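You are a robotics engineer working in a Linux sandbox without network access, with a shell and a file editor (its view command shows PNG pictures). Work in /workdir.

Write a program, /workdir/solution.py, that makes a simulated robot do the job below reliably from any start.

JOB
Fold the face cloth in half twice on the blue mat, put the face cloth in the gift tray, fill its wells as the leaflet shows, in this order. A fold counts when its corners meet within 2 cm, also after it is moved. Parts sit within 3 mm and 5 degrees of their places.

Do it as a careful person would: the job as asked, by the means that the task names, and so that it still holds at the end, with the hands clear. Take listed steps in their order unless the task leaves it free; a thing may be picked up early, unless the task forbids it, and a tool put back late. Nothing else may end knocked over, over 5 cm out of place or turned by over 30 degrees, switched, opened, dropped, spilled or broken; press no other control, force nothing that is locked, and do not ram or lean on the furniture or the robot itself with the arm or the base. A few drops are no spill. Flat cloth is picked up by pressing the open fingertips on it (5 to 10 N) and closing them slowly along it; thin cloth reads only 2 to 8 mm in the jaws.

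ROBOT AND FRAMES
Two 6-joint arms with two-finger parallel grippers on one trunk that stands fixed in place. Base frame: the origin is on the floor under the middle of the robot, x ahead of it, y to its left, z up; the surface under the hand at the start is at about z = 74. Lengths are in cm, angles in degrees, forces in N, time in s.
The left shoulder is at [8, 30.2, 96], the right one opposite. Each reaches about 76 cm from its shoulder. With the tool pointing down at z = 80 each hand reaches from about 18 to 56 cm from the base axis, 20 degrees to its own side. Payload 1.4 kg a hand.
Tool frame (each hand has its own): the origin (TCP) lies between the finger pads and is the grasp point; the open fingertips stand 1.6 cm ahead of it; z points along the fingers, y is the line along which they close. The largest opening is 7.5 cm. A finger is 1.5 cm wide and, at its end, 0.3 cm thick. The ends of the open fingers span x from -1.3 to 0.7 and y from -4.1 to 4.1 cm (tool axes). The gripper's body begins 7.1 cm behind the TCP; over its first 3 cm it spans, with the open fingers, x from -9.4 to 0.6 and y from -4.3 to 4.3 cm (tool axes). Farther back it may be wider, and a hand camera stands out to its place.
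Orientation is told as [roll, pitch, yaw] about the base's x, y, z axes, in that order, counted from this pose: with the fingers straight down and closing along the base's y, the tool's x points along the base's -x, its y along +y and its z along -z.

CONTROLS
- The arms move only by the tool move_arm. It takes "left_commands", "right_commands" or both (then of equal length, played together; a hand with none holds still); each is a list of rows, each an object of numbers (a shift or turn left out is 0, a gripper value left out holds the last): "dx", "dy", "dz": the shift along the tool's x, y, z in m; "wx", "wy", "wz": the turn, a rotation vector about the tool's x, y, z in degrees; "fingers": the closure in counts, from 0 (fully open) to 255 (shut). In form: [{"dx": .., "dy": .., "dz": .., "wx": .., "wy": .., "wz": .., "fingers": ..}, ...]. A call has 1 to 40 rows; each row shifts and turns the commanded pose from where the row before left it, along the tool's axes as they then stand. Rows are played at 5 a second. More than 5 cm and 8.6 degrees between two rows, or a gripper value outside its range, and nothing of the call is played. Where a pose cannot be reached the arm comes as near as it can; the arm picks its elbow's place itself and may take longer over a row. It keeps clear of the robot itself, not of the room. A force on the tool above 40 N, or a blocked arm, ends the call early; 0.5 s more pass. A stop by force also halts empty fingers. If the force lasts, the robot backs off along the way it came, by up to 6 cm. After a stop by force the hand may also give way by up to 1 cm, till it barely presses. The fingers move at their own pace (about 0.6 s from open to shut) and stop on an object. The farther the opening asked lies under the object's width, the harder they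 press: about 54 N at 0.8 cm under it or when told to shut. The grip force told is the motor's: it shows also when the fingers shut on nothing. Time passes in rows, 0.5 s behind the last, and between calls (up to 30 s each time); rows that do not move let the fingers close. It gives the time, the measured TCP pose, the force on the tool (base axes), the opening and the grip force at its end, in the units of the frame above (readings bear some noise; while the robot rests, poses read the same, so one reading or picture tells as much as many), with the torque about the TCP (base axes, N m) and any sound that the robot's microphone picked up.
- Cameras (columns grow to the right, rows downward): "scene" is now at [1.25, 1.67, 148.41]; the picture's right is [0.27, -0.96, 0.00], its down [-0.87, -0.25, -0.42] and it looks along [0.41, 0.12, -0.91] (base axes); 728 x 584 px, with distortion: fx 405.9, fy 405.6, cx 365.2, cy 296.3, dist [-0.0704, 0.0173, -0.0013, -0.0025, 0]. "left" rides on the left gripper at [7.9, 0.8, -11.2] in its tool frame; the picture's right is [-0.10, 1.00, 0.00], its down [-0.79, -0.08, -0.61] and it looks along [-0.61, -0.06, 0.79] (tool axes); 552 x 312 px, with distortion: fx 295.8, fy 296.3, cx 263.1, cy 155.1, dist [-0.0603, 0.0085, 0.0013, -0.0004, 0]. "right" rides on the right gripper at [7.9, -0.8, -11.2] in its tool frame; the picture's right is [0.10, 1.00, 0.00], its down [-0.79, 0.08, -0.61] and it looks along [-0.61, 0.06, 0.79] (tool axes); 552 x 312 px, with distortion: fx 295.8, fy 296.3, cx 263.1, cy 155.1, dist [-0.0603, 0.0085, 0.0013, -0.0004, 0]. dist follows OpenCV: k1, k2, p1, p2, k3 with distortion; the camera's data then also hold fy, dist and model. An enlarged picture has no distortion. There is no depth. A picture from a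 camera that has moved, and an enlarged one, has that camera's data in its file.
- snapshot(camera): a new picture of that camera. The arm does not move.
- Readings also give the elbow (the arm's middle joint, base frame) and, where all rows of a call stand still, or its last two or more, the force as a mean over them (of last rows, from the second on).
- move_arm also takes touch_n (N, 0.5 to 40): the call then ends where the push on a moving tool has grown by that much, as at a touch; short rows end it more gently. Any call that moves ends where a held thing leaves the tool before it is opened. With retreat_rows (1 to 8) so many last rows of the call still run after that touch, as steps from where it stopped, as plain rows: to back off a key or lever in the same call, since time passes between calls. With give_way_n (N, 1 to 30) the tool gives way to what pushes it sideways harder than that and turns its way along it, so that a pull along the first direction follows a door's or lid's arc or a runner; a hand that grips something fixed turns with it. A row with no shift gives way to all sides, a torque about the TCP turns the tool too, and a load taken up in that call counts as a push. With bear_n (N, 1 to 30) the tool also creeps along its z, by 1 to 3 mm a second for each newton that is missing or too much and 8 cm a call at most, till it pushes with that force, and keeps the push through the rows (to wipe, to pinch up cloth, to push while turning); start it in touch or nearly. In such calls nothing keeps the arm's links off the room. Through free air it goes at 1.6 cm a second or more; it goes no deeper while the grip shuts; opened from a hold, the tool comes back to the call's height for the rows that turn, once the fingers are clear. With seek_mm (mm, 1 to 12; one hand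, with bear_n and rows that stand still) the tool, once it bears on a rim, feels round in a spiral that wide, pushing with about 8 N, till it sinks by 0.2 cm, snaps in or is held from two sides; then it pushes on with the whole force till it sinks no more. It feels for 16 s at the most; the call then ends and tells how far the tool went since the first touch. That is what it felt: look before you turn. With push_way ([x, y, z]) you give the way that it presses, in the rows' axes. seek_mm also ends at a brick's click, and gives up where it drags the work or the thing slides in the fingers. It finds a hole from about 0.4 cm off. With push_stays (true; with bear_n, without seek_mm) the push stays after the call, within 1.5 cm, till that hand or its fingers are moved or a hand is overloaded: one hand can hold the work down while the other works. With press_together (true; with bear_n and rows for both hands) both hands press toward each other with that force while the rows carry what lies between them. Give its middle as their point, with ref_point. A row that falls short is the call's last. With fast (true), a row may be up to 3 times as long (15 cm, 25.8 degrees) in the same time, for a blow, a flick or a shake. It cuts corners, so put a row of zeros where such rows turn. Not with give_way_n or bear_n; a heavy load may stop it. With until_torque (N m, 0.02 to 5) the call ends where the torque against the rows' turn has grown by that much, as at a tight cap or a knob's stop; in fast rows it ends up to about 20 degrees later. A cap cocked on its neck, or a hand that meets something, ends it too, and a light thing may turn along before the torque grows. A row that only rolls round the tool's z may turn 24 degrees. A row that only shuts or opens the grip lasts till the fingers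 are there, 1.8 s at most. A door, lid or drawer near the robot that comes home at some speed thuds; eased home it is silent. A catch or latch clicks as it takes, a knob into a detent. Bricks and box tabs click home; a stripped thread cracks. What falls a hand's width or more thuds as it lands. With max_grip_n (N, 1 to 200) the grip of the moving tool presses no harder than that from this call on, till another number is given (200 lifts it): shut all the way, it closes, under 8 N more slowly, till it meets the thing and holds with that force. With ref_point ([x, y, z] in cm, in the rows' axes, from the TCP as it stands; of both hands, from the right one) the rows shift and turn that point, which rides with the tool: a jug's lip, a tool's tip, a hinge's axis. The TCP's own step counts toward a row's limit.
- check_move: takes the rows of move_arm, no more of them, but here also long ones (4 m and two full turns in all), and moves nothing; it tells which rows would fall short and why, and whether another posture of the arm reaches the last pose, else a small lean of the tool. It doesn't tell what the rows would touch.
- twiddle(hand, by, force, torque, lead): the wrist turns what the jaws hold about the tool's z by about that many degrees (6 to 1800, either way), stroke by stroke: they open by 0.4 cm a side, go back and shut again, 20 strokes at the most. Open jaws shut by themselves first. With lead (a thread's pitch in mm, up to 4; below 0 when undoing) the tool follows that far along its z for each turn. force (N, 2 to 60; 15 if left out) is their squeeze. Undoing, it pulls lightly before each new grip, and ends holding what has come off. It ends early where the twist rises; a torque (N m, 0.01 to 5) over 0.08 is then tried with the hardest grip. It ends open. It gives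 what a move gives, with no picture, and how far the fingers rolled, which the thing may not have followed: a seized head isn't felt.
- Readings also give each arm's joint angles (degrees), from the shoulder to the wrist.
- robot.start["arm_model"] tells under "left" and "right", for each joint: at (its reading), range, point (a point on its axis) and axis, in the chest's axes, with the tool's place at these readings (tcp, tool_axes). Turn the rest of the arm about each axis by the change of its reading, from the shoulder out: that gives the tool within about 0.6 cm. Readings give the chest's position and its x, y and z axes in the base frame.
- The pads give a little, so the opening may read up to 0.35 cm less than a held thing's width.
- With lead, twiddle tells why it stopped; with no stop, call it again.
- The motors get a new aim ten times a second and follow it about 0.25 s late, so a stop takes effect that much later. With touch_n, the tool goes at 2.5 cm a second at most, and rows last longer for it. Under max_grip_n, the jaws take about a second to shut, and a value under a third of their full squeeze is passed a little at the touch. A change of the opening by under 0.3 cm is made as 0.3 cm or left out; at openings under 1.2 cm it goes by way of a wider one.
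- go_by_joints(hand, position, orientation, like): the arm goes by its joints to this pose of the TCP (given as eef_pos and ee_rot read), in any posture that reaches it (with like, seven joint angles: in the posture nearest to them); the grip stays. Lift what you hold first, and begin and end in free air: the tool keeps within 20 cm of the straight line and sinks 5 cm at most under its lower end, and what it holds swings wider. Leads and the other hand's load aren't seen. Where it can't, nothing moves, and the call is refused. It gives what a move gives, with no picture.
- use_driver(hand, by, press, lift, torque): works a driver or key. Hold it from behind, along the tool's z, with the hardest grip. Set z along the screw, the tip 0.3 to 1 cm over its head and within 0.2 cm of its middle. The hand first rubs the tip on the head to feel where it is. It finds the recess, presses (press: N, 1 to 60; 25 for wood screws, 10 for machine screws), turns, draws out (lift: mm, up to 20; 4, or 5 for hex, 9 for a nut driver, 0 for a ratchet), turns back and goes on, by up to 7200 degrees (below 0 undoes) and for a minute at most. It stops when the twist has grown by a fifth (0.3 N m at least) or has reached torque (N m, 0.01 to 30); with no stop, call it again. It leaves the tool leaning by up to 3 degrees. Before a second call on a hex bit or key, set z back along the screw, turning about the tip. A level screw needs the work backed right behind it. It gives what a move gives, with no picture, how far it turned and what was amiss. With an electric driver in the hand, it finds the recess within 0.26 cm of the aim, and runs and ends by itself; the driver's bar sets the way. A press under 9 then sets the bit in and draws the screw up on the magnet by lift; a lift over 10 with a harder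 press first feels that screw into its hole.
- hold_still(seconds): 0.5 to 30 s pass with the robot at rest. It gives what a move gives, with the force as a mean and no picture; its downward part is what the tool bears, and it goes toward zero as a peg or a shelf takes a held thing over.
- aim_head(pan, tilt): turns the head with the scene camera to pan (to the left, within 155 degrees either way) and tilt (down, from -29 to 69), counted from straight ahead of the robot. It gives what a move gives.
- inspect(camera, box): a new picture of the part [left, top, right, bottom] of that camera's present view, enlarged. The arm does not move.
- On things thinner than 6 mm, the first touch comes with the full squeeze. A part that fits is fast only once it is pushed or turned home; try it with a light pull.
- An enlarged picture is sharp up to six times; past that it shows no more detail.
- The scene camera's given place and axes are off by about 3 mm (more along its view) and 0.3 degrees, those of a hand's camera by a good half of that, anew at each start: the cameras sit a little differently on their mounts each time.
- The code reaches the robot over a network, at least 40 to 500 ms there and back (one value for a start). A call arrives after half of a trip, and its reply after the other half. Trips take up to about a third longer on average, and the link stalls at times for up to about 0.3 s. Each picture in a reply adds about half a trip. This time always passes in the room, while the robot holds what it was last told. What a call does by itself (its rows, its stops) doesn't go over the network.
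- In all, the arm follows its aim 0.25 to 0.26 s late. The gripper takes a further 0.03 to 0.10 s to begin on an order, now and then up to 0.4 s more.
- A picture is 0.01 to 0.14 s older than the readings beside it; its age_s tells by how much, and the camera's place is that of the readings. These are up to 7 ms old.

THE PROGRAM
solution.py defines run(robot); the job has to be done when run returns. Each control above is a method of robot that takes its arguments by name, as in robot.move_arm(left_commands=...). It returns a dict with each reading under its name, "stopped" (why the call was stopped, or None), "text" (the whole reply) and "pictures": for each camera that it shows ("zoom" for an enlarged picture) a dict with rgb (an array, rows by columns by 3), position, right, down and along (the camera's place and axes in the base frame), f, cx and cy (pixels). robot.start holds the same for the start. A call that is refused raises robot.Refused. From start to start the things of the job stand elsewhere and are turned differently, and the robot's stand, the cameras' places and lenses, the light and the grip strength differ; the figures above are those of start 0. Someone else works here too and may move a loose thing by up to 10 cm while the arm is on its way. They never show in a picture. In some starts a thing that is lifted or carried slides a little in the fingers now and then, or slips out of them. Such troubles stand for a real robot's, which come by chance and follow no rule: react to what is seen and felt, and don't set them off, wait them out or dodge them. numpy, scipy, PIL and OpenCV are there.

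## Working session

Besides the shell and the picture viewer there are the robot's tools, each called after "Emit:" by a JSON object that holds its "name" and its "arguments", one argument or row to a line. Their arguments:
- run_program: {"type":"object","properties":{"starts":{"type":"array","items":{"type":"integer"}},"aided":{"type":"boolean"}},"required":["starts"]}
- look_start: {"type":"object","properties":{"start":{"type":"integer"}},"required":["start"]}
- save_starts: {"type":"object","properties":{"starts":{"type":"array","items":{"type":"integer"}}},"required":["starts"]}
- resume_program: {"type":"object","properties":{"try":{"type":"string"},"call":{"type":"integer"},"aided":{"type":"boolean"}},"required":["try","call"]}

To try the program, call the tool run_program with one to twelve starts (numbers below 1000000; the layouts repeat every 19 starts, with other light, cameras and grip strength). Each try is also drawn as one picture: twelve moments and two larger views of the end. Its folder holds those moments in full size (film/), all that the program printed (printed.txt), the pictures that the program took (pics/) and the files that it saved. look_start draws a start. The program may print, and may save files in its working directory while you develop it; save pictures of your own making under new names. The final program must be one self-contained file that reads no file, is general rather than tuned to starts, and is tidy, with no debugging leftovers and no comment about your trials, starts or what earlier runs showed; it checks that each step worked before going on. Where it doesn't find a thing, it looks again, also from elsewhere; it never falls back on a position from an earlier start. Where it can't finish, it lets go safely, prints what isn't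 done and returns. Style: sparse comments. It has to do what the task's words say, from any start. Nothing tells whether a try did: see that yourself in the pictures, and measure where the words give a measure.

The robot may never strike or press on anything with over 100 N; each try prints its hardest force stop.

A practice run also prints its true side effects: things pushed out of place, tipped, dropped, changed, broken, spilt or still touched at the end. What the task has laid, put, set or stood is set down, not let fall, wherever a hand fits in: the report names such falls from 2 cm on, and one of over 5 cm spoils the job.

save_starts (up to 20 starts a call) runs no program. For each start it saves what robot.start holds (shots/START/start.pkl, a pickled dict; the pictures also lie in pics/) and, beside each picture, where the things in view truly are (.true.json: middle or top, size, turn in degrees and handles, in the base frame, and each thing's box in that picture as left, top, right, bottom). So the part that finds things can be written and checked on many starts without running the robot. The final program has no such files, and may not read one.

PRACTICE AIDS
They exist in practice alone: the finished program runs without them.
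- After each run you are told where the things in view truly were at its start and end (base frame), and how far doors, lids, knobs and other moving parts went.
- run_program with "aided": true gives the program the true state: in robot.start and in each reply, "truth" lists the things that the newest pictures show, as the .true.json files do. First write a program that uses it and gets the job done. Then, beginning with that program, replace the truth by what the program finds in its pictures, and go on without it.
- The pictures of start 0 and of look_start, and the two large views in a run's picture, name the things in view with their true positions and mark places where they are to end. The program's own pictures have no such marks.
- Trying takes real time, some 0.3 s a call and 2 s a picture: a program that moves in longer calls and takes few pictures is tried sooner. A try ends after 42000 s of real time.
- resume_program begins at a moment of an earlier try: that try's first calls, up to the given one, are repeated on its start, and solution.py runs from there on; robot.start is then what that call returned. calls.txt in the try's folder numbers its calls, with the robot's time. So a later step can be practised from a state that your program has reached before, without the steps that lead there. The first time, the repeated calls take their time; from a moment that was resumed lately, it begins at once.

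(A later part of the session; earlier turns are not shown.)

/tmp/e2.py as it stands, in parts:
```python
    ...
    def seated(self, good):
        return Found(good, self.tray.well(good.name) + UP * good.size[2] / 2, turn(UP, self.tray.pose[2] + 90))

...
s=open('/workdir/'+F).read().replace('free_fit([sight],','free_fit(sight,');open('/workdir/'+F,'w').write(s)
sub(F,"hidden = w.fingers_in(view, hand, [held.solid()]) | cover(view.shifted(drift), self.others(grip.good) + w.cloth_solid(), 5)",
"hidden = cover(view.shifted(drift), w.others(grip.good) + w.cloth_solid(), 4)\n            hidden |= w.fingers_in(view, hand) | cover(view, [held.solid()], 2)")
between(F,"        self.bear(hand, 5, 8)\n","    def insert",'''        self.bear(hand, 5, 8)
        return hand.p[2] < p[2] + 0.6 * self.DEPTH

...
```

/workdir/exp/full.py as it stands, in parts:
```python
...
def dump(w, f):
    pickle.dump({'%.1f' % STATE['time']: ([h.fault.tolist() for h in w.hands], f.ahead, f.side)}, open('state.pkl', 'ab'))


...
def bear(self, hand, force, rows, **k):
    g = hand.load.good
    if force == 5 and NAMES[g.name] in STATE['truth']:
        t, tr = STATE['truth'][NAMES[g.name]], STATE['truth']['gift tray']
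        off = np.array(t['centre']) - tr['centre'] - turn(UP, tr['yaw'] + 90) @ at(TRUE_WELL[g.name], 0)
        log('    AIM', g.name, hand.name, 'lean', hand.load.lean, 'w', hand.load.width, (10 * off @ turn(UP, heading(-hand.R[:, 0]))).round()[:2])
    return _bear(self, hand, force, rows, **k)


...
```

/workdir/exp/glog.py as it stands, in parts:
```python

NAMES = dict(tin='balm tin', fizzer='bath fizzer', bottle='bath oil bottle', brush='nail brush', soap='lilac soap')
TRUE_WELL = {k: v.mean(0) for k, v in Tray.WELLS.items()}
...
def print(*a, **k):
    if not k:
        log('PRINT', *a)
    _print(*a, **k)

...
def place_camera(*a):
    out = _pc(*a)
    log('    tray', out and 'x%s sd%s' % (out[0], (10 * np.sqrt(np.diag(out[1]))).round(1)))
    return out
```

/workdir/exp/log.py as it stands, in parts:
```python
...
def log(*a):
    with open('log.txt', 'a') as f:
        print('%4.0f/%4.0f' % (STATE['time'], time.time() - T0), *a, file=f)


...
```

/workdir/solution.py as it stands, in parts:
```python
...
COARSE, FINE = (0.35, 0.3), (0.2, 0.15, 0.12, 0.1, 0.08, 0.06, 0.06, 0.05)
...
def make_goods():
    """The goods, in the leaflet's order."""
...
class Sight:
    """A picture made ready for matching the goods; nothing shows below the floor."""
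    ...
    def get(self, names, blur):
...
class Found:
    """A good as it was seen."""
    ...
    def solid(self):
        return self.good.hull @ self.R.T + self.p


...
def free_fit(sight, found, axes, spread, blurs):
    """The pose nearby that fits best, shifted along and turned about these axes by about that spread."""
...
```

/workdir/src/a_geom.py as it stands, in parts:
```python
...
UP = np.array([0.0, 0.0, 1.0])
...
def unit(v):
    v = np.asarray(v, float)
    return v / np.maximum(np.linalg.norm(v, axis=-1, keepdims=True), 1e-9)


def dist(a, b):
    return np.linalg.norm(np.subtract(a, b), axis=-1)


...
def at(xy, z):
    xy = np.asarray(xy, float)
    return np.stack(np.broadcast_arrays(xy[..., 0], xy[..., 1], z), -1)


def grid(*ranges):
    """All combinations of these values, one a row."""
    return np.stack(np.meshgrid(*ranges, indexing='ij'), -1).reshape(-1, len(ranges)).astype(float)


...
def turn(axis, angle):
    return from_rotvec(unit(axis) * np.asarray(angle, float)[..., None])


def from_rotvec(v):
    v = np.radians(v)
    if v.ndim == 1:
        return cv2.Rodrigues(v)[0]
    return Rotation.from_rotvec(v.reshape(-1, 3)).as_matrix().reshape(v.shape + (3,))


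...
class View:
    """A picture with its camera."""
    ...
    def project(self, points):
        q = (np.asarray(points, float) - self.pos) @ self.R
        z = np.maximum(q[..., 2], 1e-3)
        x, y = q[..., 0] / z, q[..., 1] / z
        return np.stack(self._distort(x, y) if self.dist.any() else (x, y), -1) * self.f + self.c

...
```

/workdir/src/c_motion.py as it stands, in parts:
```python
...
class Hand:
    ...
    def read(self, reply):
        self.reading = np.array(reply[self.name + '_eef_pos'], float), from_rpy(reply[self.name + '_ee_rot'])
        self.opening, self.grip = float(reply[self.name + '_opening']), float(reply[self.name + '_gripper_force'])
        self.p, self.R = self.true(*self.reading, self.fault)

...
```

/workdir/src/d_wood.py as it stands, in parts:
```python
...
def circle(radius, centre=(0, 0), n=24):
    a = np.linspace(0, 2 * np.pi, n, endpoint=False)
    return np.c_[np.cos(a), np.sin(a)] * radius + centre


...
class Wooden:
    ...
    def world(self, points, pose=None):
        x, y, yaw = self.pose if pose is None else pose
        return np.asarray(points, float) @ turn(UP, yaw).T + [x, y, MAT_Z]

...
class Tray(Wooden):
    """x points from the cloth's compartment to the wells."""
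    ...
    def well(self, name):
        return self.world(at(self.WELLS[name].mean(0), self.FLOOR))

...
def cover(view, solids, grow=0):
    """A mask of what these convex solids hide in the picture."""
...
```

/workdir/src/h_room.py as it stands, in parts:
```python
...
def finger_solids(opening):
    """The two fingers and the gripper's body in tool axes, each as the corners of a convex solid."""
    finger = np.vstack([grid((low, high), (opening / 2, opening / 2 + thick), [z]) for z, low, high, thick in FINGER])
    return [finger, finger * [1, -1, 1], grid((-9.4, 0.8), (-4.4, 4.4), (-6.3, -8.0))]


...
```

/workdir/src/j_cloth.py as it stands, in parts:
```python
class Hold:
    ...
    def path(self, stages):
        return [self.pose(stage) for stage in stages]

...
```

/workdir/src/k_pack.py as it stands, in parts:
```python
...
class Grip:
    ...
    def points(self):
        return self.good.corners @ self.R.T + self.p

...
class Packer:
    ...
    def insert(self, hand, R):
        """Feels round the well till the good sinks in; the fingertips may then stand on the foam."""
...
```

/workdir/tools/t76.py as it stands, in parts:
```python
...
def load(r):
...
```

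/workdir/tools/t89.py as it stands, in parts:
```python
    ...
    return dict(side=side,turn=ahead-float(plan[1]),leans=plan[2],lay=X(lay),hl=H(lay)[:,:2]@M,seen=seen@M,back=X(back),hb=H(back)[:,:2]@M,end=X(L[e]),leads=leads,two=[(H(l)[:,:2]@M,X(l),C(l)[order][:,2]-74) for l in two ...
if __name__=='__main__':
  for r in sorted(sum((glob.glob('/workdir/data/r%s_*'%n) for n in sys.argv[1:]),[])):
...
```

View /workdir/pics/a.png

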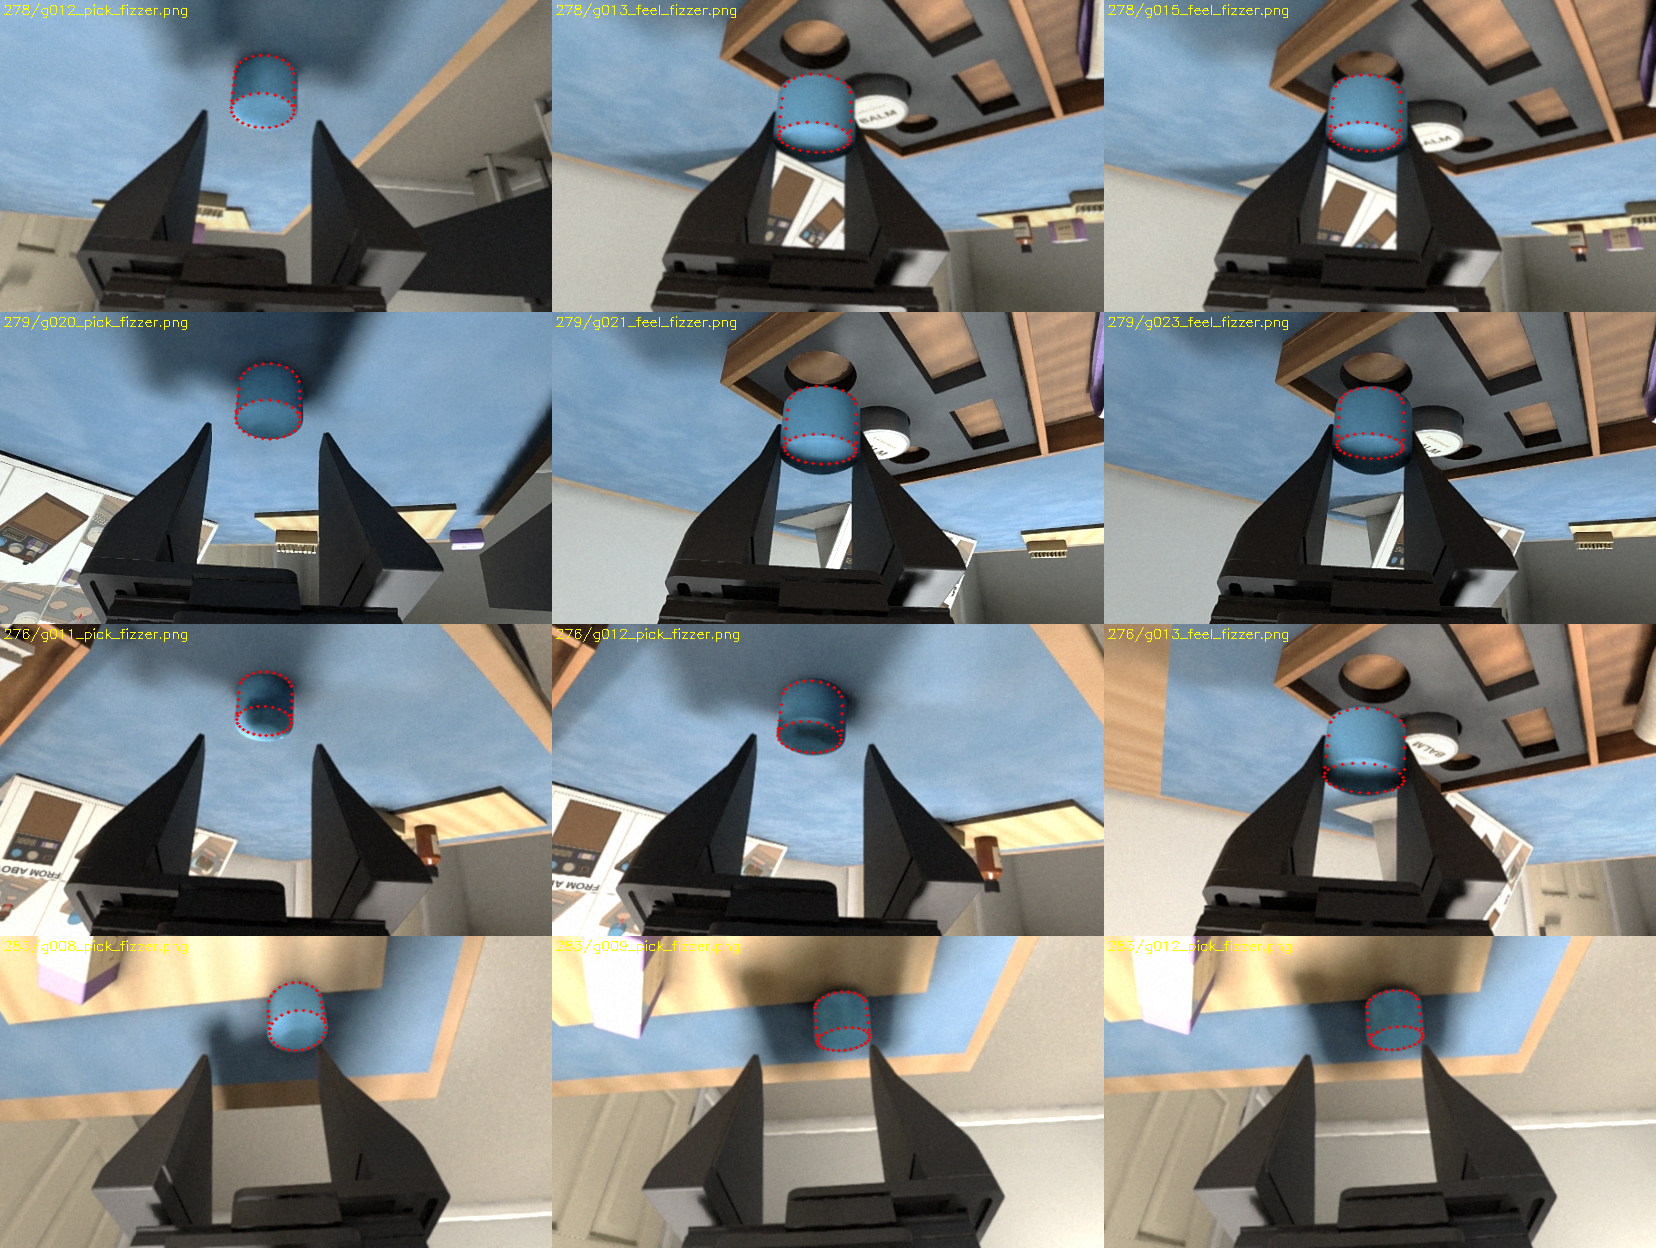

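```bash
cd /workdir && cat src/a_geom.py | sed -n 60,136p; sed -n '/^def fit_edges\|^def edge_\|^def fit_wooden/,$p' src/d_wood.py | head -150; cat src/e_colour.py; ls data/r0*/g*_feel.pkl | wc -l;  ls data/r0*/g*_pick.pkl | wc -l; ls data/r0*/g*_feel.pkl | cut -d/ -f2 | cut -c1-4 | uniq -c; sed -n 1,25p tools/dry.py
```

```text
    v = np.radians(v)
    if v.ndim == 1:
        return cv2.Rodrigues(v)[0]
    return Rotation.from_rotvec(v.reshape(-1, 3)).as_matrix().reshape(v.shape + (3,))


def tilt_of(R):
    return np.degrees(np.arccos(np.clip(R[..., 2, 2], -1, 1)))


def to_rotvec(R):
    return np.degrees(Rotation.from_matrix(R).as_rotvec())


def from_rpy(rpy):
    return Rotation.from_euler('xyz', rpy, degrees=True).as_matrix() @ DOWN_POSE


def to_rpy(R):
    return Rotation.from_matrix(R @ DOWN_POSE).as_euler('xyz', degrees=True)


class View:
    """A picture with its camera."""

    def __init__(self, pic):
        self.rgb = pic['rgb']
        self.pos = np.array(pic['position'], float)
        u, _, vt = np.linalg.svd(np.array([pic['right'], pic['down'], pic['along']], float).T)
        self.R = u @ vt
        self.f = np.array([pic['f'], pic.get('fy', pic['f'])], float)
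        self.c = np.array([pic['cx'], pic['cy']], float)
        self.dist = np.array(pic.get('dist', np.zeros(5)), float)
        self.h, self.w = self.rgb.shape[:2]

    def _distort(self, x, y):
        k1, k2, p1, p2, k3 = self.dist
        r2 = np.minimum(x * x + y * y, 2.0)
        k = 1 + r2 * (k1 + r2 * (k2 + r2 * k3))
        return (x * k + 2 * p1 * x * y + p2 * (r2 + 2 * x * x),
                y * k + p1 * (r2 + 2 * y * y) + 2 * p2 * x * y)

    def project(self, points):
        q = (np.asarray(points, float) - self.pos) @ self.R
        z = np.maximum(q[..., 2], 1e-3)
        x, y = q[..., 0] / z, q[..., 1] / z
        return np.stack(self._distort(x, y) if self.dist.any() else (x, y), -1) * self.f + self.c

    def holds(self, points, margin=0):
        px = self.project(points)
        ahead = (np.asarray(points, float) - self.pos) @ self.R[:, 2] > 2
        return ahead & (px >= margin).all(-1) & (px < [self.w - margin, self.h - margin]).all(-1)

    def shifted(self, x):
        """The same picture, with the camera turned by x[:3] and shifted by x[3:]."""
        view = copy.copy(self)
        view.R, view.pos = from_rotvec(x[:3]) @ self.R, self.pos + x[3:]
        return view

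    def scaled(self, factor):
        view = copy.copy(self)
        view.w, view.h = round(self.w * factor), round(self.h * factor)
        view.rgb = cv2.resize(self.rgb, (view.w, view.h), interpolation=cv2.INTER_AREA)
        ratio = np.array([view.w / self.w, view.h / self.h])
        view.f, view.c = self.f * ratio, (self.c + 0.5) * ratio - 0.5
        return view

    def rays(self, px):
        n = (np.asarray(px, float) - self.c) / self.f
        p = n.copy()
        for _ in range(6 if self.dist.any() else 0):
            p += n - np.stack(self._distort(p[..., 0], p[..., 1]), -1)
        return np.concatenate([p, np.ones_like(p[..., :1])], -1) @ self.R.T

    def on_level(self, px, z):
        d = self.rays(px)
        return self.pos + d * ((z - self.pos[2]) / np.minimum(d[..., 2], -1e-3))[..., None]
def edge_normals(view, points, outward):
    px = view.project(points)
    t = view.project(points + 0.01 * np.cross(UP, outward)) - px
    n = np.c_[-t[:, 1], t[:, 0]] / np.maximum(np.linalg.norm(t, axis=1), 1e-9)[:, None]
    return px, n


def edge_hits(view, tones, points, outward, which, reach, hidden=None):
    """Where the edge truly is near each of its points: pixels, normals, which were found, and which are in sight."""
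    px, n = edge_normals(view, points, outward)
    s = np.arange(-reach - 1, reach + 1.01, 0.5)
    fall = -np.gradient(dot(sample(tones, px[:, None] + n[:, None] * s[:, None]), which[:, None]), axis=1)
    k = (fall * (1 - 0.3 * (s / s[-1]) ** 2))[:, 1:-1].argmax(1) + 1
    a, b, c = (fall[np.arange(len(k)), k + i] for i in (-1, 0, 1))
    shift = 0.5 * (a - c) / np.minimum(a - 2 * b + c, -1e-9)
    hit = px + n * (s[k] + 0.5 * np.clip(shift, -1, 1))[:, None]
    seen = view.holds(points, 4)
    if hidden is not None:
        seen &= sample(hidden, px[None])[0] == 0
    return hit, n, seen & (b > 0.011) & (abs(shift) < 1), seen


def robust_fit(misses, x, prior, tolerance):
    """The x, of about the prior's size, with the least misses, outliers aside; its covariance; the misses left."""
    off = misses(x)
    slopes = np.stack([misses(x + step) - off for step in 0.01 * np.eye(len(x))]) / 0.01
    for _ in range(8):
        weighted = slopes / (1 + (off / max(tolerance, 0.7)) ** 2)
        covariance = np.linalg.inv(weighted @ slopes.T + np.diag(prior ** -2.0))
        x = x - covariance @ (weighted @ off + x / prior ** 2)
        off = misses(x)
    return x, covariance, off


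def search_wooden(view, kind, hidden, known=None):
    """The best pose for such a thing near the known one, or else anywhere on the table."""
    cell, low = 0.5, np.array([5.0, -55.0])
    places = grid(low[0] + cell * np.arange(160), low[1] + cell * np.arange(300)).reshape(160, 300, 2)
    model, px = kind([0, 0, 0]), view.project(at(places, MAT_Z + kind.HEIGHT / 2))
    plan = cv2.GaussianBlur(sample(model.tones(view, 0.8)[..., 0].copy(), px), (0, 0), 1)
    slopes = [np.clip(-4 * np.gradient(plan, axis=a), -0.15, 0.15) * (sample(hidden, px) == 0) for a in (0, 1)]
    p, n, _ = model.edges(np.array([0, 0, 1e3]))
    found = []
    for yaw in np.arange(-90, 90, 3) + (known.pose[2] if known else 0):
        R = turn(UP, yaw)
        cells = np.round((p @ R.T)[:, :2] / cell).astype(int) + 42
        score = -1e3 * (dist(places, known.pose[:2]) > 16) if known else 0
        for a in (0, 1):
            kernel = np.zeros((85, 85), np.float32)
            np.add.at(kernel, tuple(cells.T), (n @ R.T)[:, a])
            score = score + cv2.filter2D(slopes[a], -1, kernel, borderType=cv2.BORDER_CONSTANT)
        found.append((score.max(), *places.reshape(-1, 2)[score.argmax()], yaw))
    tries = [kind([x, y, yaw + flip]) for _, x, y, yaw in sorted(found)[-4:] for flip in ((0,) if known else (0, 180))]
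    return max(tries, key=lambda thing: fit_wooden(view, thing, (5, 4, 3, 2), hidden))


def fit_wooden(view, thing, reaches, hidden=None):
    """Moves the thing onto its edges in the picture; gives the share of those in sight that was found."""
    tones, x = thing.tones(view, 0.8), np.r_[thing.pose, 1.0]
    for reach in reaches:
        p, n, which = thing.edges(thing.local(view.pos))
        hit, normal, ok, seen = edge_hits(view, tones, thing.world(p * x[3]), n @ turn(UP, x[2]).T, which, reach, hidden)
        if ok.sum() < 20:
            return 0.0

        def misses(x):
            off = view.project(thing.world(p[ok] * x[3], x[:3])) - hit[ok]
            return np.r_[(off * normal[ok]).sum(1), 300 * (x[3] - 1)]
        x = least_squares(misses, x, loss='soft_l1' if reach > 3 else 'cauchy', max_nfev=30).x
        if dist(x[:2], thing.pose[:2]) > 5:
            return 0.0
        thing.pose = x[:3]
    return (abs(misses(x)) < 1.5).sum() / max(seen.sum(), 0.3 * len(p))


def place_camera(view, thing, hidden, prior):
    """The turn and shift, of about that size, that lay a camera's picture on the thing's edges, with their covariance."""
    p, n, which = thing.edges(thing.local(view.pos))
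    keep = view.holds(thing.world(p), -30)
    p, n, which = thing.world(p[keep]), n[keep] @ turn(UP, thing.pose[2]).T, which[keep]
    if len(p) < 30:
        return None
    rough, prior = prior[0] > 1, np.repeat(prior, 3)
    steps = np.linspace(-1.3, 1.3, 13) if rough else np.linspace(-2, 2, 9)
    tries = np.roll(np.pad(grid(steps, steps, steps), ((0, 0), (0, 3))), 0 if rough else 3, 1) * prior
    px = view.project((p - view.pos - tries[:, None, 3:]) @ from_rotvec(tries[:, :3]) + view.pos)
    soft, sharp, normal = thing.tones(view, 2.0), thing.tones(view, 0.8), edge_normals(view, p, n)[1]
    gain = dot(sample(soft, px - 4 * normal) - sample(soft, px + 4 * normal), which).clip(-0.12, 0.12)
    x = tries[(gain * (sample(hidden, px) == 0)).sum(1).argmax()]
    for reach in (12, 8) * rough + (6, 4, 3, 2):
        hit, normal, ok, seen = edge_hits(view.shifted(x), sharp, p, n, which, reach, hidden)
        x, covariance, off = robust_fit(lambda x: dot(view.shifted(x).project(p[ok]) - hit[ok], normal[ok]), x, prior, reach / 4)
    agree = (abs(off) < 1.2).sum()
    return (x, covariance) if agree > max(0.55 * seen.sum(), 60 if rough else 25) else None


def cover(view, solids, grow=0):
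    """A mask of what these convex solids hide in the picture."""
    mask = np.zeros((view.h, view.w), np.uint8)
    for solid in solids:
        depth = (solid - view.pos) @ view.R[:, 2] - 3
        front, behind = solid[depth > 0], solid[depth <= 0]
        share = depth[depth > 0, None] / (depth[depth > 0, None] - depth[depth <= 0])
        cut = front[:, None] + (behind - front[:, None]) * share[..., None]
        if len(front):
            px = view.project(np.vstack([front, cut.reshape(-1, 3)]))
            cv2.fillConvexPoly(mask, cv2.convexHull(np.round(px * 8).astype(np.int32)), 1, shift=3)
    return cv2.dilate(mask, np.ones((2 * grow + 1,) * 2, np.uint8)) if grow else mask


# Colours as log ratios to the mat's, with the range of their shading and the tolerance of their hue.
PALETTE = {
    'mat': ((0.0, 0.0, 0.0), (-0.7, 0.15), 0.06),
    'cream': ((0.74, 0.5, 0.24), (-0.75, 0.1), 0.06),
    'white': ((0.85, 0.66, 0.47), (-0.2, 0.3), 0.05),
    'wood': ((0.66, 0.3, -0.1), (-0.3, 0.15), 0.07),
    'brown': ((0.3, -0.12, -0.6), (-0.8, 0.2), 0.08),
    'amber': ((0.3, -0.7, -1.7), (-0.6, 0.3), 0.25),
    'cyan': ((0.2, 0.5, 0.5), (-0.9, 0.25), 0.09),
    'purple': ((0.55, 0.1, 0.35), (-1.0, 0.2), 0.1),
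    'black': ((-0.5, -0.66, -0.8), (-1.0, 0.3), 0.1),
}
COLOURS = list(PALETTE)


def mat_colour(view, area):
    """The colour of the bluest large part of that area of the picture."""
    px = cv2.blur(view.rgb, (5, 5))[area > 0].astype(float)
    blue = np.log((px[:, 2] + 10) / (px[:, 0] + 10))
    lo, hi = np.percentile(blue, (70, 92))
    return np.median(px[(blue >= lo) & (blue <= hi)], 0)


def exposed_like(view, mat):
    """The mat's colour at this picture's exposure."""
    px = cv2.blur(view.rgb, (5, 5))[::3, ::3].reshape(-1, 3).astype(float) + 1
    gain = px[:, 0] / mat[0]
    off = np.abs(np.log(px / np.minimum(gain[:, None] * mat + 1, 256))).max(1)
    same = (off < 0.07) & (px[:, 0] < 240) & (px[:, 0] > 30)
    return mat * np.percentile(gain[same], 60) if same.mean() > 0.02 else mat * 125 / mat[0]


def colour_shares(view, mat):
    """For each pixel, how likely each colour of the palette is."""
    levels = np.log(np.arange(48) * 255 / 47 + 8).astype(np.float32)
    table = np.stack(np.meshgrid(levels, levels, levels, indexing='ij'), -1).reshape(-1, 3)
    mat, likely = exposed_like(view, mat), []
    for ratio, (dark, light), tolerance in PALETTE.values():
        cost = np.inf
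        for shade in np.linspace(dark, light, 7):
            d = table - np.log(np.minimum(mat * np.exp(np.add(ratio, shade)), 255) + 8).astype(np.float32)
            level = d.mean(1)
            cost = np.minimum(cost, (((d - level[:, None]) ** 2).sum(1)) / tolerance ** 2 + (level / 0.15) ** 2)
        likely.append((1 + cost / 4) ** -3)
    likely = np.stack(likely, -1)
    likely /= 0.5 * (likely.max(1) + likely.sum(1))[:, None] + 0.004
    index = np.round(cv2.GaussianBlur(view.rgb, (0, 0), 0.8) * (47 / 255)).astype(int) @ [48 * 48, 48, 1]
    return dict(zip(COLOURS, np.moveaxis(likely[index], -1, 0).copy()))
387
507
      5 r022
     25 r023
     39 r025
     77 r026
     70 r029
     95 r031
     76 r038
"""dry run of solution.py's experiment functions on the fake robot: dry.py 'code using w, f'"""
import sys,os; sys.path.insert(0,'/workdir/tools')
exec(open('/workdir/tools/fake.py').read())
w=worker(int(sys.argv[2]) if len(sys.argv)>2 else 0)
os.makedirs('/tmp/dry',exist_ok=True); os.chdir('/tmp/dry'); open('log.txt','w')
_mv=Robot.move_arm
def mv(s,**k):
    o=_mv(s,**k); o.update(left_force=[0,0,0],right_force=[0,0,0],text='',time=0); return o
Robot.move_arm=mv
load('z_run'); src=open('/workdir/solution.py').read()
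exec(src[src.index('import pickle, time, traceback'):])
remember(dict(truth=w.d['truth'])); f=Folder(w)
exec(sys.argv[1]); _print(open('log.txt').read()[-1500:])
```

```bash
cd /workdir && sed -n 1,30p tools/fake.py; cat > tools/t92.py <<'E'
"""dataset of held goods over their wells, with the truth in the tray-corrected frame"""
import sys,glob,pickle,os
exec(''.join(open(f).read() for f in sorted(glob.glob('/workdir/src/*.py'))))
NAMES = dict(tin='balm tin', fizzer='bath fizzer', bottle='bath oil bottle', brush='nail brush', soap='lilac soap')
G={g.name:g for g in make_goods()}
def asview(d):
    v=View.__new__(View);v.__dict__.update(d);return v
def fingers(view,p,R,o): return cover(view,[s@R.T+p for s in finger_solids(o)],4)
if __name__=='__main__':
    out=[]
    for f in sorted(glob.glob('/workdir/data/r0*/g*_feel.pkl')):
        d=pickle.load(open(f,'rb'))
        if 'tray' not in d or 'gift tray' not in d['truth']: continue
        t,tr=d['truth'].get(NAMES[d['name']]),d['truth']['gift tray']
        if t is None or t['time']<max(x['time'] for x in d['truth'].values())-0.5: continue
        tray=Tray(d['tray']);g=G[d['name']]
        if dist(d['seen'][0][:2],tray.well(g.name)[:2])>3: continue
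        loc=(np.array(t['centre'])-at(np.array(tr['centre'][:2]),74))@turn(UP,tr['yaw']+90)
        true=tray.world(loc)
        view=asview(d['view']);held=Found(g,*d['seen'])
        others=[seated(o,tray).solid() for o in list(G.values())[:list(G).index(g.name)]]+[tray.world(grid((-14.7,1.7),(-8.2,8.2),(0.5,4.0)))]
        placed=place_camera(view,tray,cover(view,others,4)|fingers(view,d['p'],d['R'],d['o'])|cover(view,[held.solid()],6),(0.6,0.4))
        if placed is None: continue
        x=placed[0];back=from_rotvec(-x[:3]);d['true']=view.pos+back@(true-view.pos-x[3:]);d['file']=f[14:];d['tilt']=t['tilt'];del d['truth']
        ray=unit(d['true']-view.pos);ac=d['R'][:,1];A=np.c_[np.cross(ac,ray),ac,ray]
        print(d['file'],g.name,(10*(d['seen'][0]-d['true'])@A).round(),(10*(d['before'][0]-d['true'])@A).round(),'ray %.0f'%np.degrees(np.arccos(-ray[2])))
        out.append(d)
    pickle.dump(out,open('/workdir/data/held.pkl','wb'))
E
python3 tools/t92.py > /tmp/o.txt; wc -l /tmp/o.txt; grep -E "r03[18]" /tmp/o.txt | sort -k2,2 -s | awk '{print}' | cut -c1-90 | paste - - | head -80
```

```text
"""Offline stand-in: a Worker filled from a saved survey, with no robot behind it."""
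import sys; sys.path.insert(0,'/workdir/tools')
exec(open('/workdir/tools/t9.py').read().split("if __name__")[0])
load('b_kin','c_motion','g_clothsee','h_room','i_worker','j_cloth','k_pack')
class Robot:
    class Refused(Exception): pass
    def __init__(s,n): s.start=pickle.load(open(f'/workdir/shots/{n}/start.pkl','rb'));s.rows=0;s.calls=0
    def aim_head(s,**k): pass
    def move_arm(s,left_commands=None,right_commands=None,**k):
        s.calls+=1;s.rows+=len(left_commands or right_commands);out={'stopped':None}
        for r in (left_commands or [])+(right_commands or []):
            assert np.linalg.norm([r.get(k,0) for k in('dx','dy','dz')])<.05 and np.linalg.norm([r.get(k,0) for k in('wx','wy','wz')])<8.6,r
        for h in s.w.hands: out.update({h.name+'_eef_pos':h.order[0],h.name+'_ee_rot':to_rpy(h.order[1]),h.name+'_gripper_force':20,h.name+'_opening':max(h.width,.4)})
        return out
def worker(n):
    d=pickle.load(open(f'/workdir/data/survey{n}.pkl','rb'));r=Robot(n);w=r.w=Worker(r);w.d=d
    w.snap=lambda h=None:asview(d['scene'],View);w.park();w.find_mat()
    w.note_tray(Tray(d['wood'][0]));w.board=Board(d['wood'][1]);w.room.put('board',[w.board.box()]);w.ground=Ground(w.board,w.tray,False)
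    F=pickle.load(open('/workdir/data/found%d.pkl'%n,'rb'))
    for g in w.goods: w.place(Found(g,*F[g.name][:3]))
    w.zoom=lambda *a:asview(d['face cloth'],View)
    return w
def states(run):
    out={}
    with open(f'/workdir/runs/{run}/state.pkl','rb') as f:
        while True:
            try: out.update(pickle.load(f))
            except EOFError: return out
def hand_view(run,path):
    """a run's hand picture with its calibrated camera, and the hand"""
307 /tmp/o.txt
r031_133/g020_feel.pkl bottle [-1.  0. -1.] [-1.  1. -6.] ray 63	r031_133/g022_feel.pkl bottle [-1.  1. -1.] [-2.  0. -1.] ray 62
r031_135/g017_feel.pkl bottle [-1. -1.  1.] [ 1. -1.  2.] ray 44	r031_135/g019_feel.pkl bottle [-1. -0.  1.] [-0. -0.  0.] ray 45
r031_140/g022_feel.pkl bottle [-1.  1. -2.] [-1.  1. -3.] ray 63	r031_140/g024_feel.pkl bottle [-1.  0. -1.] [ 0.  0. -1.] ray 63
r031_143/g020_feel.pkl bottle [-0.  1. -2.] [ 0.  2. -1.] ray 75	r031_143/g022_feel.pkl bottle [-1.  1. -1.] [-1.  1. -2.] ray 74
r031_146/g028_feel.pkl bottle [-0. -1. -0.] [ 1. -0.  6.] ray 44	r031_146/g030_feel.pkl bottle [-0. -0. -0.] [-1. -2. -0.] ray 45
r031_147/g033_feel.pkl bottle [ 1.  2. -0.] [3. 1. 3.] ray 45	r031_147/g035_feel.pkl bottle [ 0.  1. -0.] [0. 0. 0.] ray 45
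r038_266/g019_feel.pkl bottle [-1. -0.  1.] [ 1.  0. -4.] ray 54	r038_266/g021_feel.pkl bottle [-1. -0.  2.] [-1. -0.  2.] ray 55
r038_278/g027_feel.pkl bottle [-1.  1. -0.] [ 3.  1. -1.] ray 55	r038_278/g029_feel.pkl bottle [-1. -0.  0.] [-1.  0. -1.] ray 55
r038_279/g038_feel.pkl bottle [-1. -1. -0.] [-1. -1.  5.] ray 44	r038_279/g040_feel.pkl bottle [-1. -1. -0.] [-1. -2. -0.] ray 45
r038_280/g023_feel.pkl bottle [-1. -1.  1.] [-0.  0. -2.] ray 63	r038_280/g025_feel.pkl bottle [-1. -1.  1.] [-2. -2.  1.] ray 62
r031_133/g030_feel.pkl brush [-0. -1. -1.] [-2. -1.  0.] ray 42	r031_133/g032_feel.pkl brush [-1. -1. -1.] [-1. -1. -1.] ray 42
r031_135/g024_feel.pkl brush [-0. -0. -0.] [ 1. -0. -3.] ray 44	r031_135/g026_feel.pkl brush [-0.  0.  0.] [ 0.  0. -0.] ray 44
r031_140/g032_feel.pkl brush [ 1. -0. -0.] [-3.  0. -3.] ray 42	r031_140/g034_feel.pkl brush [ 1. -0.  1.] [ 1. -0.  0.] ray 42
r031_143/g030_feel.pkl brush [-2. -1. -5.] [ 4.  0. -0.] ray 65	r031_143/g032_feel.pkl brush [-3. -1. -5.] [-2. -2. -6.] ray 65
r031_143/g037_feel.pkl brush [-3. -1. -7.] [ 4. -0.  5.] ray 65	r031_143/g039_feel.pkl brush [-3. -1. -7.] [-4. -1. -6.] ray 65
r031_143/g044_feel.pkl brush [-4. -1. -9.] [4. 1. 3.] ray 64	r031_143/g046_feel.pkl brush [-4. -2. -9.] [-4. -2. -9.] ray 64
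r031_143/g051_feel.pkl brush [-2.  0. -6.] [5. 1. 7.] ray 65	r031_143/g053_feel.pkl brush [-2.  0. -7.] [-2.  0. -6.] ray 66
r031_143/g058_feel.pkl brush [-2. -1. -7.] [1. 0. 4.] ray 64	r031_143/g060_feel.pkl brush [-4. -0. -7.] [-2. -0. -6.] ray 64
r031_143/g065_feel.pkl brush [-1. -1. -4.] [ 4. -0.  6.] ray 65	r031_143/g067_feel.pkl brush [-3. -1. -7.] [-1. -1. -4.] ray 66
r031_143/g072_feel.pkl brush [-2. -0. -4.] [ 2. -0.  6.] ray 64	r031_143/g074_feel.pkl brush [-3. -0. -6.] [-2. -0. -4.] ray 65
r031_146/g038_feel.pkl brush [-0. -0. -2.] [-1. -0.  1.] ray 42	r031_146/g040_feel.pkl brush [ 0. -0. -1.] [-0. -1. -1.] ray 42
r031_147/g045_feel.pkl brush [-1.  0. -3.] [-1. -0.  2.] ray 44	r031_147/g047_feel.pkl brush [-1.  0. -2.] [-1.  0. -3.] ray 43
r038_266/g029_feel.pkl brush [ 1. -0.  0.] [ 3. -1.  3.] ray 54	r038_266/g031_feel.pkl brush [-0.  0.  0.] [-0.  0.  0.] ray 54
r038_278/g034_feel.pkl brush [ 1. -0. -1.] [ 2. -0. -1.] ray 53	r038_278/g036_feel.pkl brush [ 1. -1. -0.] [ 2. -0. -1.] ray 53
r038_279/g048_feel.pkl brush [-0. -0. -1.] [0. 0. 2.] ray 43	r038_279/g050_feel.pkl brush [ 0. -0. -1.] [ 0.  0. -1.] ray 44
r038_280/g035_feel.pkl brush [ 0.  1. -1.] [-0.  1.  5.] ray 44	r038_280/g037_feel.pkl brush [ 0.  0. -1.] [ 1. -0. -1.] ray 44
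r031_133/g013_feel.pkl fizzer [ 2.  1. 13.] [2. 0. 3.] ray 52	r031_133/g015_feel.pkl fizzer [ 1.  1. 17.] [ 1.  1. 13.] ray 53
r031_135/g010_feel.pkl fizzer [ 0. -1.  4.] [ 0. -1. -3.] ray 52	r031_135/g012_feel.pkl fizzer [ 1. -0.  4.] [ 1. -0.  4.] ray 52
r031_140/g015_feel.pkl fizzer [-0.  0.  1.] [0. 1. 4.] ray 42	r031_140/g017_feel.pkl fizzer [-1.  0.  1.] [-1.  0.  1.] ray 42
r031_143/g013_feel.pkl fizzer [-1.  0.  1.] [1. 0. 8.] ray 62	r031_143/g015_feel.pkl fizzer [-2. -0.  3.] [-2. -0.  1.] ray 62
r031_146/g018_feel.pkl fizzer [-0. -0. -1.] [ 1. -0.  1.] ray 62	r031_146/g020_feel.pkl fizzer [-0. -1. -1.] [-0. -1. -1.] ray 63
r031_147/g016_feel.pkl fizzer [-0. -0.  0.] [ 1. -0.  5.] ray 42	r031_147/g018_feel.pkl fizzer [-1. -0.  0.] [-0. -1.  0.] ray 43
r038_266/g012_feel.pkl fizzer [-0.  0. -1.] [ 2.  1. -4.] ray 71	r038_266/g014_feel.pkl fizzer [-1.  0. -3.] [-0.  0. -1.] ray 72
r038_276/g013_feel.pkl fizzer [-1. -0.  2.] [ 2. -1. 10.] ray 63	r038_276/g015_feel.pkl fizzer [-2. -1. -3.] [-1.  0.  3.] ray 64
r038_276/g020_feel.pkl fizzer [-2. -1. -1.] [-0. -1. 11.] ray 62	r038_276/g022_feel.pkl fizzer [-2.  0. -0.] [-1.  1. -0.] ray 63
r038_276/g037_feel.pkl fizzer [-5. -2.  1.] [ 5. -1.  6.] ray 73	r038_276/g039_feel.pkl fizzer [-4. -2. -2.] [-4. -2.  1.] ray 73
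r038_276/g044_feel.pkl fizzer [-5. -2.  4.] [ 2. -1.  8.] ray 63	r038_276/g046_feel.pkl fizzer [-5. -2.  3.] [-6. -1.  4.] ray 63
r038_276/g050_feel.pkl fizzer [-2. -1. -4.] [-2. -1.  0.] ray 23	r038_276/g052_feel.pkl fizzer [-2. -1. -5.] [-2. -1. -5.] ray 23
r038_278/g013_feel.pkl fizzer [ 1.  1. 15.] [-0. -1.  7.] ray 62	r038_278/g015_feel.pkl fizzer [ 1. -0. 19.] [ 2.  1. 15.] ray 62
r038_278/g020_feel.pkl fizzer [0. 0. 3.] [1. 0. 0.] ray 72	r038_278/g022_feel.pkl fizzer [-1.  0. -3.] [-1.  1.  4.] ray 73
r038_279/g021_feel.pkl fizzer [ 2.  1. 13.] [ 0. -1.  4.] ray 61	r038_279/g023_feel.pkl fizzer [ 4. -0. 25.] [ 2.  0. 13.] ray 64
r038_279/g028_feel.pkl fizzer [-1. -0. -1.] [-1. -1.  0.] ray 23	r038_279/g030_feel.pkl fizzer [-0. -0. -1.] [-0. -0. -1.] ray 23
r038_280/g016_feel.pkl fizzer [ 1. -0.  0.] [0. 1. 5.] ray 44	r038_280/g018_feel.pkl fizzer [ 1. -0. -0.] [ 1.  0. -0.] ray 44
r031_133/g037_feel.pkl soap [-2. -0. -3.] [ -3.   0. -10.] ray 60	r031_133/g039_feel.pkl soap [-1. -0. -3.] [-2. -0. -4.] ray 61
r031_135/g031_feel.pkl soap [-1. -0. -2.] [ 0.  0. -3.] ray 60	r031_135/g033_feel.pkl soap [-1. -0. -1.] [-1. -0. -1.] ray 61
r031_140/g039_feel.pkl soap [-1. -1.  2.] [ 0. -2. -4.] ray 61	r031_140/g041_feel.pkl soap [-1. -2.  1.] [-1. -2.  1.] ray 61
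r031_146/g048_feel.pkl soap [ 1. -1. -2.] [ 1. -2.  3.] ray 42	r031_146/g050_feel.pkl soap [ 1. -0. -2.] [ 1. -0. -2.] ray 42
r031_147/g058_feel.pkl soap [1. 1. 0.] [3. 0. 3.] ray 43	r031_147/g060_feel.pkl soap [0. 1. 0.] [0. 1. 1.] ray 43
r038_266/g036_feel.pkl soap [-2.  1. -0.] [ 0.  2. -8.] ray 60	r038_266/g038_feel.pkl soap [-1. -0. -0.] [-1. -0. -0.] ray 61
r038_278/g041_feel.pkl soap [-0. -0. -1.] [0. 0. 1.] ray 60	r038_278/g043_feel.pkl soap [-1.  0. -0.] [-1.  0.  0.] ray 60
r038_279/g058_feel.pkl soap [ 1. -1. -2.] [ 0. -1.  0.] ray 42	r038_279/g060_feel.pkl soap [ 1. -0. -2.] [ 1. -1. -1.] ray 42
r038_280/g048_feel.pkl soap [ 1.  0. -1.] [-0.  0. -1.] ray 43	r038_280/g050_feel.pkl soap [ 1.  1. -2.] [ 1.  1. -2.] ray 42
r031_133/g003_feel.pkl tin [-1.  2.  2.] [-2.  1. -4.] ray 70	r031_133/g005_feel.pkl tin [-1.  2.  5.] [-1.  2.  3.] ray 71
r031_135/g003_feel.pkl tin [-0.  0.  5.] [-3. -1. -1.] ray 41	r031_135/g005_feel.pkl tin [0. 1. 4.] [2. 1. 4.] ray 42
r031_140/g005_feel.pkl tin [-1.  1. -0.] [-1.  1. -1.] ray 71	r031_140/g007_feel.pkl tin [-1.  0.  1.] [-1.  0. -0.] ray 70
r031_143/g003_feel.pkl tin [-1.  1. -0.] [ 1.  1. -3.] ray 71	r031_143/g005_feel.pkl tin [-1.  0.  4.] [-1.  1.  1.] ray 71
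r031_146/g006_feel.pkl tin [-1. -0.  2.] [ 2. -1.  7.] ray 43	r031_146/g008_feel.pkl tin [ 0. -1.  3.] [ 0. -1.  1.] ray 44
r031_147/g006_feel.pkl tin [ 0. -0.  4.] [2. 0. 4.] ray 43	r031_147/g008_feel.pkl tin [ 1. -0.  5.] [ 1. -2.  4.] ray 44
r038_266/g005_feel.pkl tin [-1.  2.  5.] [-1.  2. -8.] ray 60	r038_266/g007_feel.pkl tin [-1.  1.  4.] [-1.  1.  5.] ray 60
r038_276/g003_feel.pkl tin [-1. -1.  1.] [ 1. -2. -0.] ray 71	r038_276/g005_feel.pkl tin [-1.  0.  3.] [-1.  0.  2.] ray 70
r038_278/g003_feel.pkl tin [2. 0. 5.] [ 1.  1. -2.] ray 51	r038_278/g005_feel.pkl tin [-0.  1.  4.] [0. 0. 5.] ray 50
r038_279/g009_feel.pkl tin [ 1. -1.  3.] [ 2. -1.  3.] ray 24	r038_279/g011_feel.pkl tin [ 1. -0.  4.] [ 0. -0.  4.] ray 24
r038_280/g006_feel.pkl tin [ 1. -1.  3.] [-3. -0. -2.] ray 40	r038_280/g008_feel.pkl tin [ 0. -0.  4.] [-1. -1.  3.] ray 40
r038_283/g003_feel.pkl tin [0. 2. 6.] [-1.  1.  7.] ray 51	r038_283/g005_feel.pkl tin [0. 1. 5.] [1. 1. 5.] ray 50
```

```bash
cd /workdir && cat > tools/t93.py <<'E'
"""variants of the in-hand fit"""
import sys;sys.path.insert(0,'/workdir/tools')
from t92 import *
from multiprocessing import Pool
D=[d for d in pickle.load(open('/workdir/data/held.pkl','rb')) if d['file'][:4]>='r026']
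def base(d,soft=0.035,spread=(0.2,0.08,0.4,0.2,0.4,0.3),start=0):
    view=asview(d['view']);held=Found(G[d['name']],*d['before'])
    ray=unit(held.p-view.pos);ac=d['R'][:,1];A=np.c_[np.cross(ac,ray),ac,ray]
    held.p=held.p+ray*(ray@(d['true']-held.p)+start)
    s=Sight(view,d['mat'],held.p,fingers(view,d['p'],d['R'],d['o']))
    light=cv2.GaussianBlur(np.log(s.view.rgb.astype(np.float32)+25),(0,0),0.9);gy,gx=np.gradient(light,axis=(0,1))
    power=(gx*gx+gy*gy).sum(-1)+soft**2
    s.maps['slant']=np.dstack([(gx*gx-gy*gy).sum(-1)/power,2*(gx*gy).sum(-1)/power])
    seen=free_fit(s,held,A,np.array(spread),FINE)
    return seen,s,A
def job(a):
    d,k=a;seen,s,A=base(d,**k);return 10*(seen.p-d['true'])@A
def report(E,DD=None):
    DD=DD or D
    for n in G:
        e=np.array([x for x,d in zip(E,DD) if d['name']==n]);m=np.median(e,0)
        print('  %-7s n%d med %s mad %s worst %s >4: %d'%(n,len(e),m.round(1),(1.48*np.median(abs(e-m),0)).round(1),np.sort(e[:,2])[[0,1,-2,-1]].round(),(abs(e[:,2]-m[2])>4).sum()))
if __name__=='__main__':
    cv2.setNumThreads(1)
    with Pool(2) as P:
        for k in eval(sys.argv[1]):
            print(k);report(P.map(job,[(d,k) for d in D]))
E
time OMP_NUM_THREADS=1 python3 tools/t93.py "[dict(start=0.6),dict(start=-0.6),dict(soft=0.1,start=0.6),dict(soft=0.1,start=-0.6),dict(soft=0.2,start=0.6)]"
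```

```text
{'start': 0.6}
  tin     n48 med [-0.5  0.   3.8] mad [1.  0.9 1.8] worst [-1. -1.  6. 25.] >4: 3
  fizzer  n61 med [-0.1 -0.3  1.2] mad [1.1 0.8 2.9] worst [-4. -4. 19. 19.] >4: 15
  bottle  n44 med [-0.8 -0.1  0.7] mad [0.5 0.8 1. ] worst [-2. -2.  3.  3.] >4: 0
  brush   n58 med [-0.5 -0.2 -0.9] mad [1.4 0.6 1.8] worst [-9. -8.  6.  7.] >4: 14
  soap    n40 med [-0.3 -0.2 -0.7] mad [1.1 0.5 1.5] worst [-6. -5.  2.  5.] >4: 2
{'start': -0.6}
  tin     n48 med [-0.5  0.2  2. ] mad [0.8 0.9 2.3] worst [-2. -2.  5.  5.] >4: 1
  fizzer  n61 med [-0.2 -0.3  0. ] mad [1.2 0.7 2.4] worst [-8. -5. 16. 17.] >4: 11
  bottle  n44 med [-0.8 -0.1  0.5] mad [0.5 0.8 1.2] worst [-3. -2.  2.  3.] >4: 0
  brush   n58 med [-0.5 -0.2 -1.3] mad [1.3 0.6 1.6] worst [-10.  -9.   7.   7.] >4: 14
  soap    n40 med [-0.4 -0.1 -1.9] mad [1.  0.6 1.6] worst [-10.  -6.   1.   5.] >4: 3
{'soft': 0.1, 'start': 0.6}
  tin     n48 med [-0.2  0.1  3. ] mad [0.9 0.9 1.6] worst [-4. -1.  5.  5.] >4: 2
  fizzer  n61 med [-0.1 -0.2 -0.3] mad [1.  0.7 2.1] worst [-5. -5. 17. 17.] >4: 9
  bottle  n44 med [-0.8 -0.2  0.5] mad [0.5 0.8 1.3] worst [-2. -2.  2.  2.] >4: 0
  brush   n58 med [-0.5 -0.3 -1.5] mad [1.5 0.5 1.4] worst [-13. -13.   6.   7.] >4: 17
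  soap    n40 med [-0.3  0.  -1.8] mad [1.  0.7 1.5] worst [-9. -5.  1.  4.] >4: 2
{'soft': 0.1, 'start': -0.6}
  tin     n48 med [-0.1  0.1  2.5] mad [0.9 0.9 1.3] worst [-2. -1.  4.  5.] >4: 1
  fizzer  n61 med [-0.4 -0.3 -0.7] mad [1.1 0.7 2.3] worst [-6. -5. 14. 16.] >4: 4
  bottle  n44 med [-0.8 -0.2  0.4] mad [0.5 0.9 1.3] worst [-2. -2.  2.  2.] >4: 0
  brush   n58 med [-0.5 -0.2 -1.6] mad [1.4 0.6 1.2] worst [-16. -14.   6.   6.] >4: 15
  soap    n40 med [-0.3  0.  -2. ] mad [1.  0.6 1.2] worst [-9. -5.  1.  3.] >4: 2
{'soft': 0.2, 'start': 0.6}
  tin     n48 med [-0.1 -0.   2.6] mad [1.  1.  1.2] worst [-2. -2.  5. 22.] >4: 3
  fizzer  n61 med [-0.4 -0.2 -0.6] mad [1.1 0.8 1.6] worst [-6. -5. 16. 19.] >4: 5
  bottle  n44 med [-0.6 -0.2  0.4] mad [0.5 0.8 1.2] worst [-2. -1.  2.  3.] >4: 0
  brush   n58 med [-0.5 -0.2 -1.6] mad [1.4 0.6 1. ] worst [-15. -14.   5.   6.] >4: 16
  soap    n40 med [-0.5  0.  -2.2] mad [1.  0.7 0.9] worst [-6. -6.  1.  3.] >4: 2
real	5m13.258s
user	10m6.900s
sys	0m1.653s
```

```bash
cd /workdir && cat > tools/t94.py <<'E'
import sys;sys.path.insert(0,'/workdir/tools')
from t93 import *
def draw(im,view,f,col,k,o):
    g=f.good;eye=(view.pos-f.p)@f.R
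    a,b=(((eye-g.points)*n).sum(-1)>0 for n in (g.one,g.other))
    for q in view.project(g.points[np.where(g.smooth,a^b,a|b)]@f.R.T+f.p):
        cv2.circle(im,tuple(np.round(((q-o+.5)*k-.5)*8).astype(int)),10,col,-1,cv2.LINE_AA,3)
def tile(d,fits,k=3,h=65):
    view=asview(d['view']);c=view.project(d['true']).round().astype(int);o=np.maximum(c-h,0)
    im=cv2.resize(np.pad(view.rgb,((0,200),(0,200),(0,0)))[o[1]:o[1]+2*h,o[0]:o[0]+2*h],None,fx=k,fy=k,interpolation=cv2.INTER_CUBIC)
    im=(255*(im/255)**0.7).astype(np.uint8)
    for f,col in zip(fits,((0,255,0),(255,0,0))): draw(im,view,f,col,k,o)
    cv2.putText(im,d['file'][:14],(3,14),0,0.5,(255,255,0),1);return im
def sheet(T,c=4):
    while len(T)%c:T.append(T[0]*0)
    cv2.imwrite('/workdir/pics/a.png',np.vstack([np.hstack(T[i:i+c]) for i in range(0,len(T),c)])[...,::-1])
if __name__=='__main__':
    T=[]
    for n in sys.argv[1:]:
        d=[d for d in D if n in d['file']][0];g=G[d['name']]
        T.append(tile(d,[Found(g,d['true'],d['before'][1]),Found(g,*d['seen'])]))
    sheet(T)
E
python3 tools/t94.py r031_133/g013 r038_278/g013 r038_279/g021 r038_276/g044 r031_143/g030 r031_143/g044 r038_266/g029 r031_133/g030 r038_283/g003 r038_266/g005 r031_140/g005 r038_279/g009
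```

```text
(no output)
```

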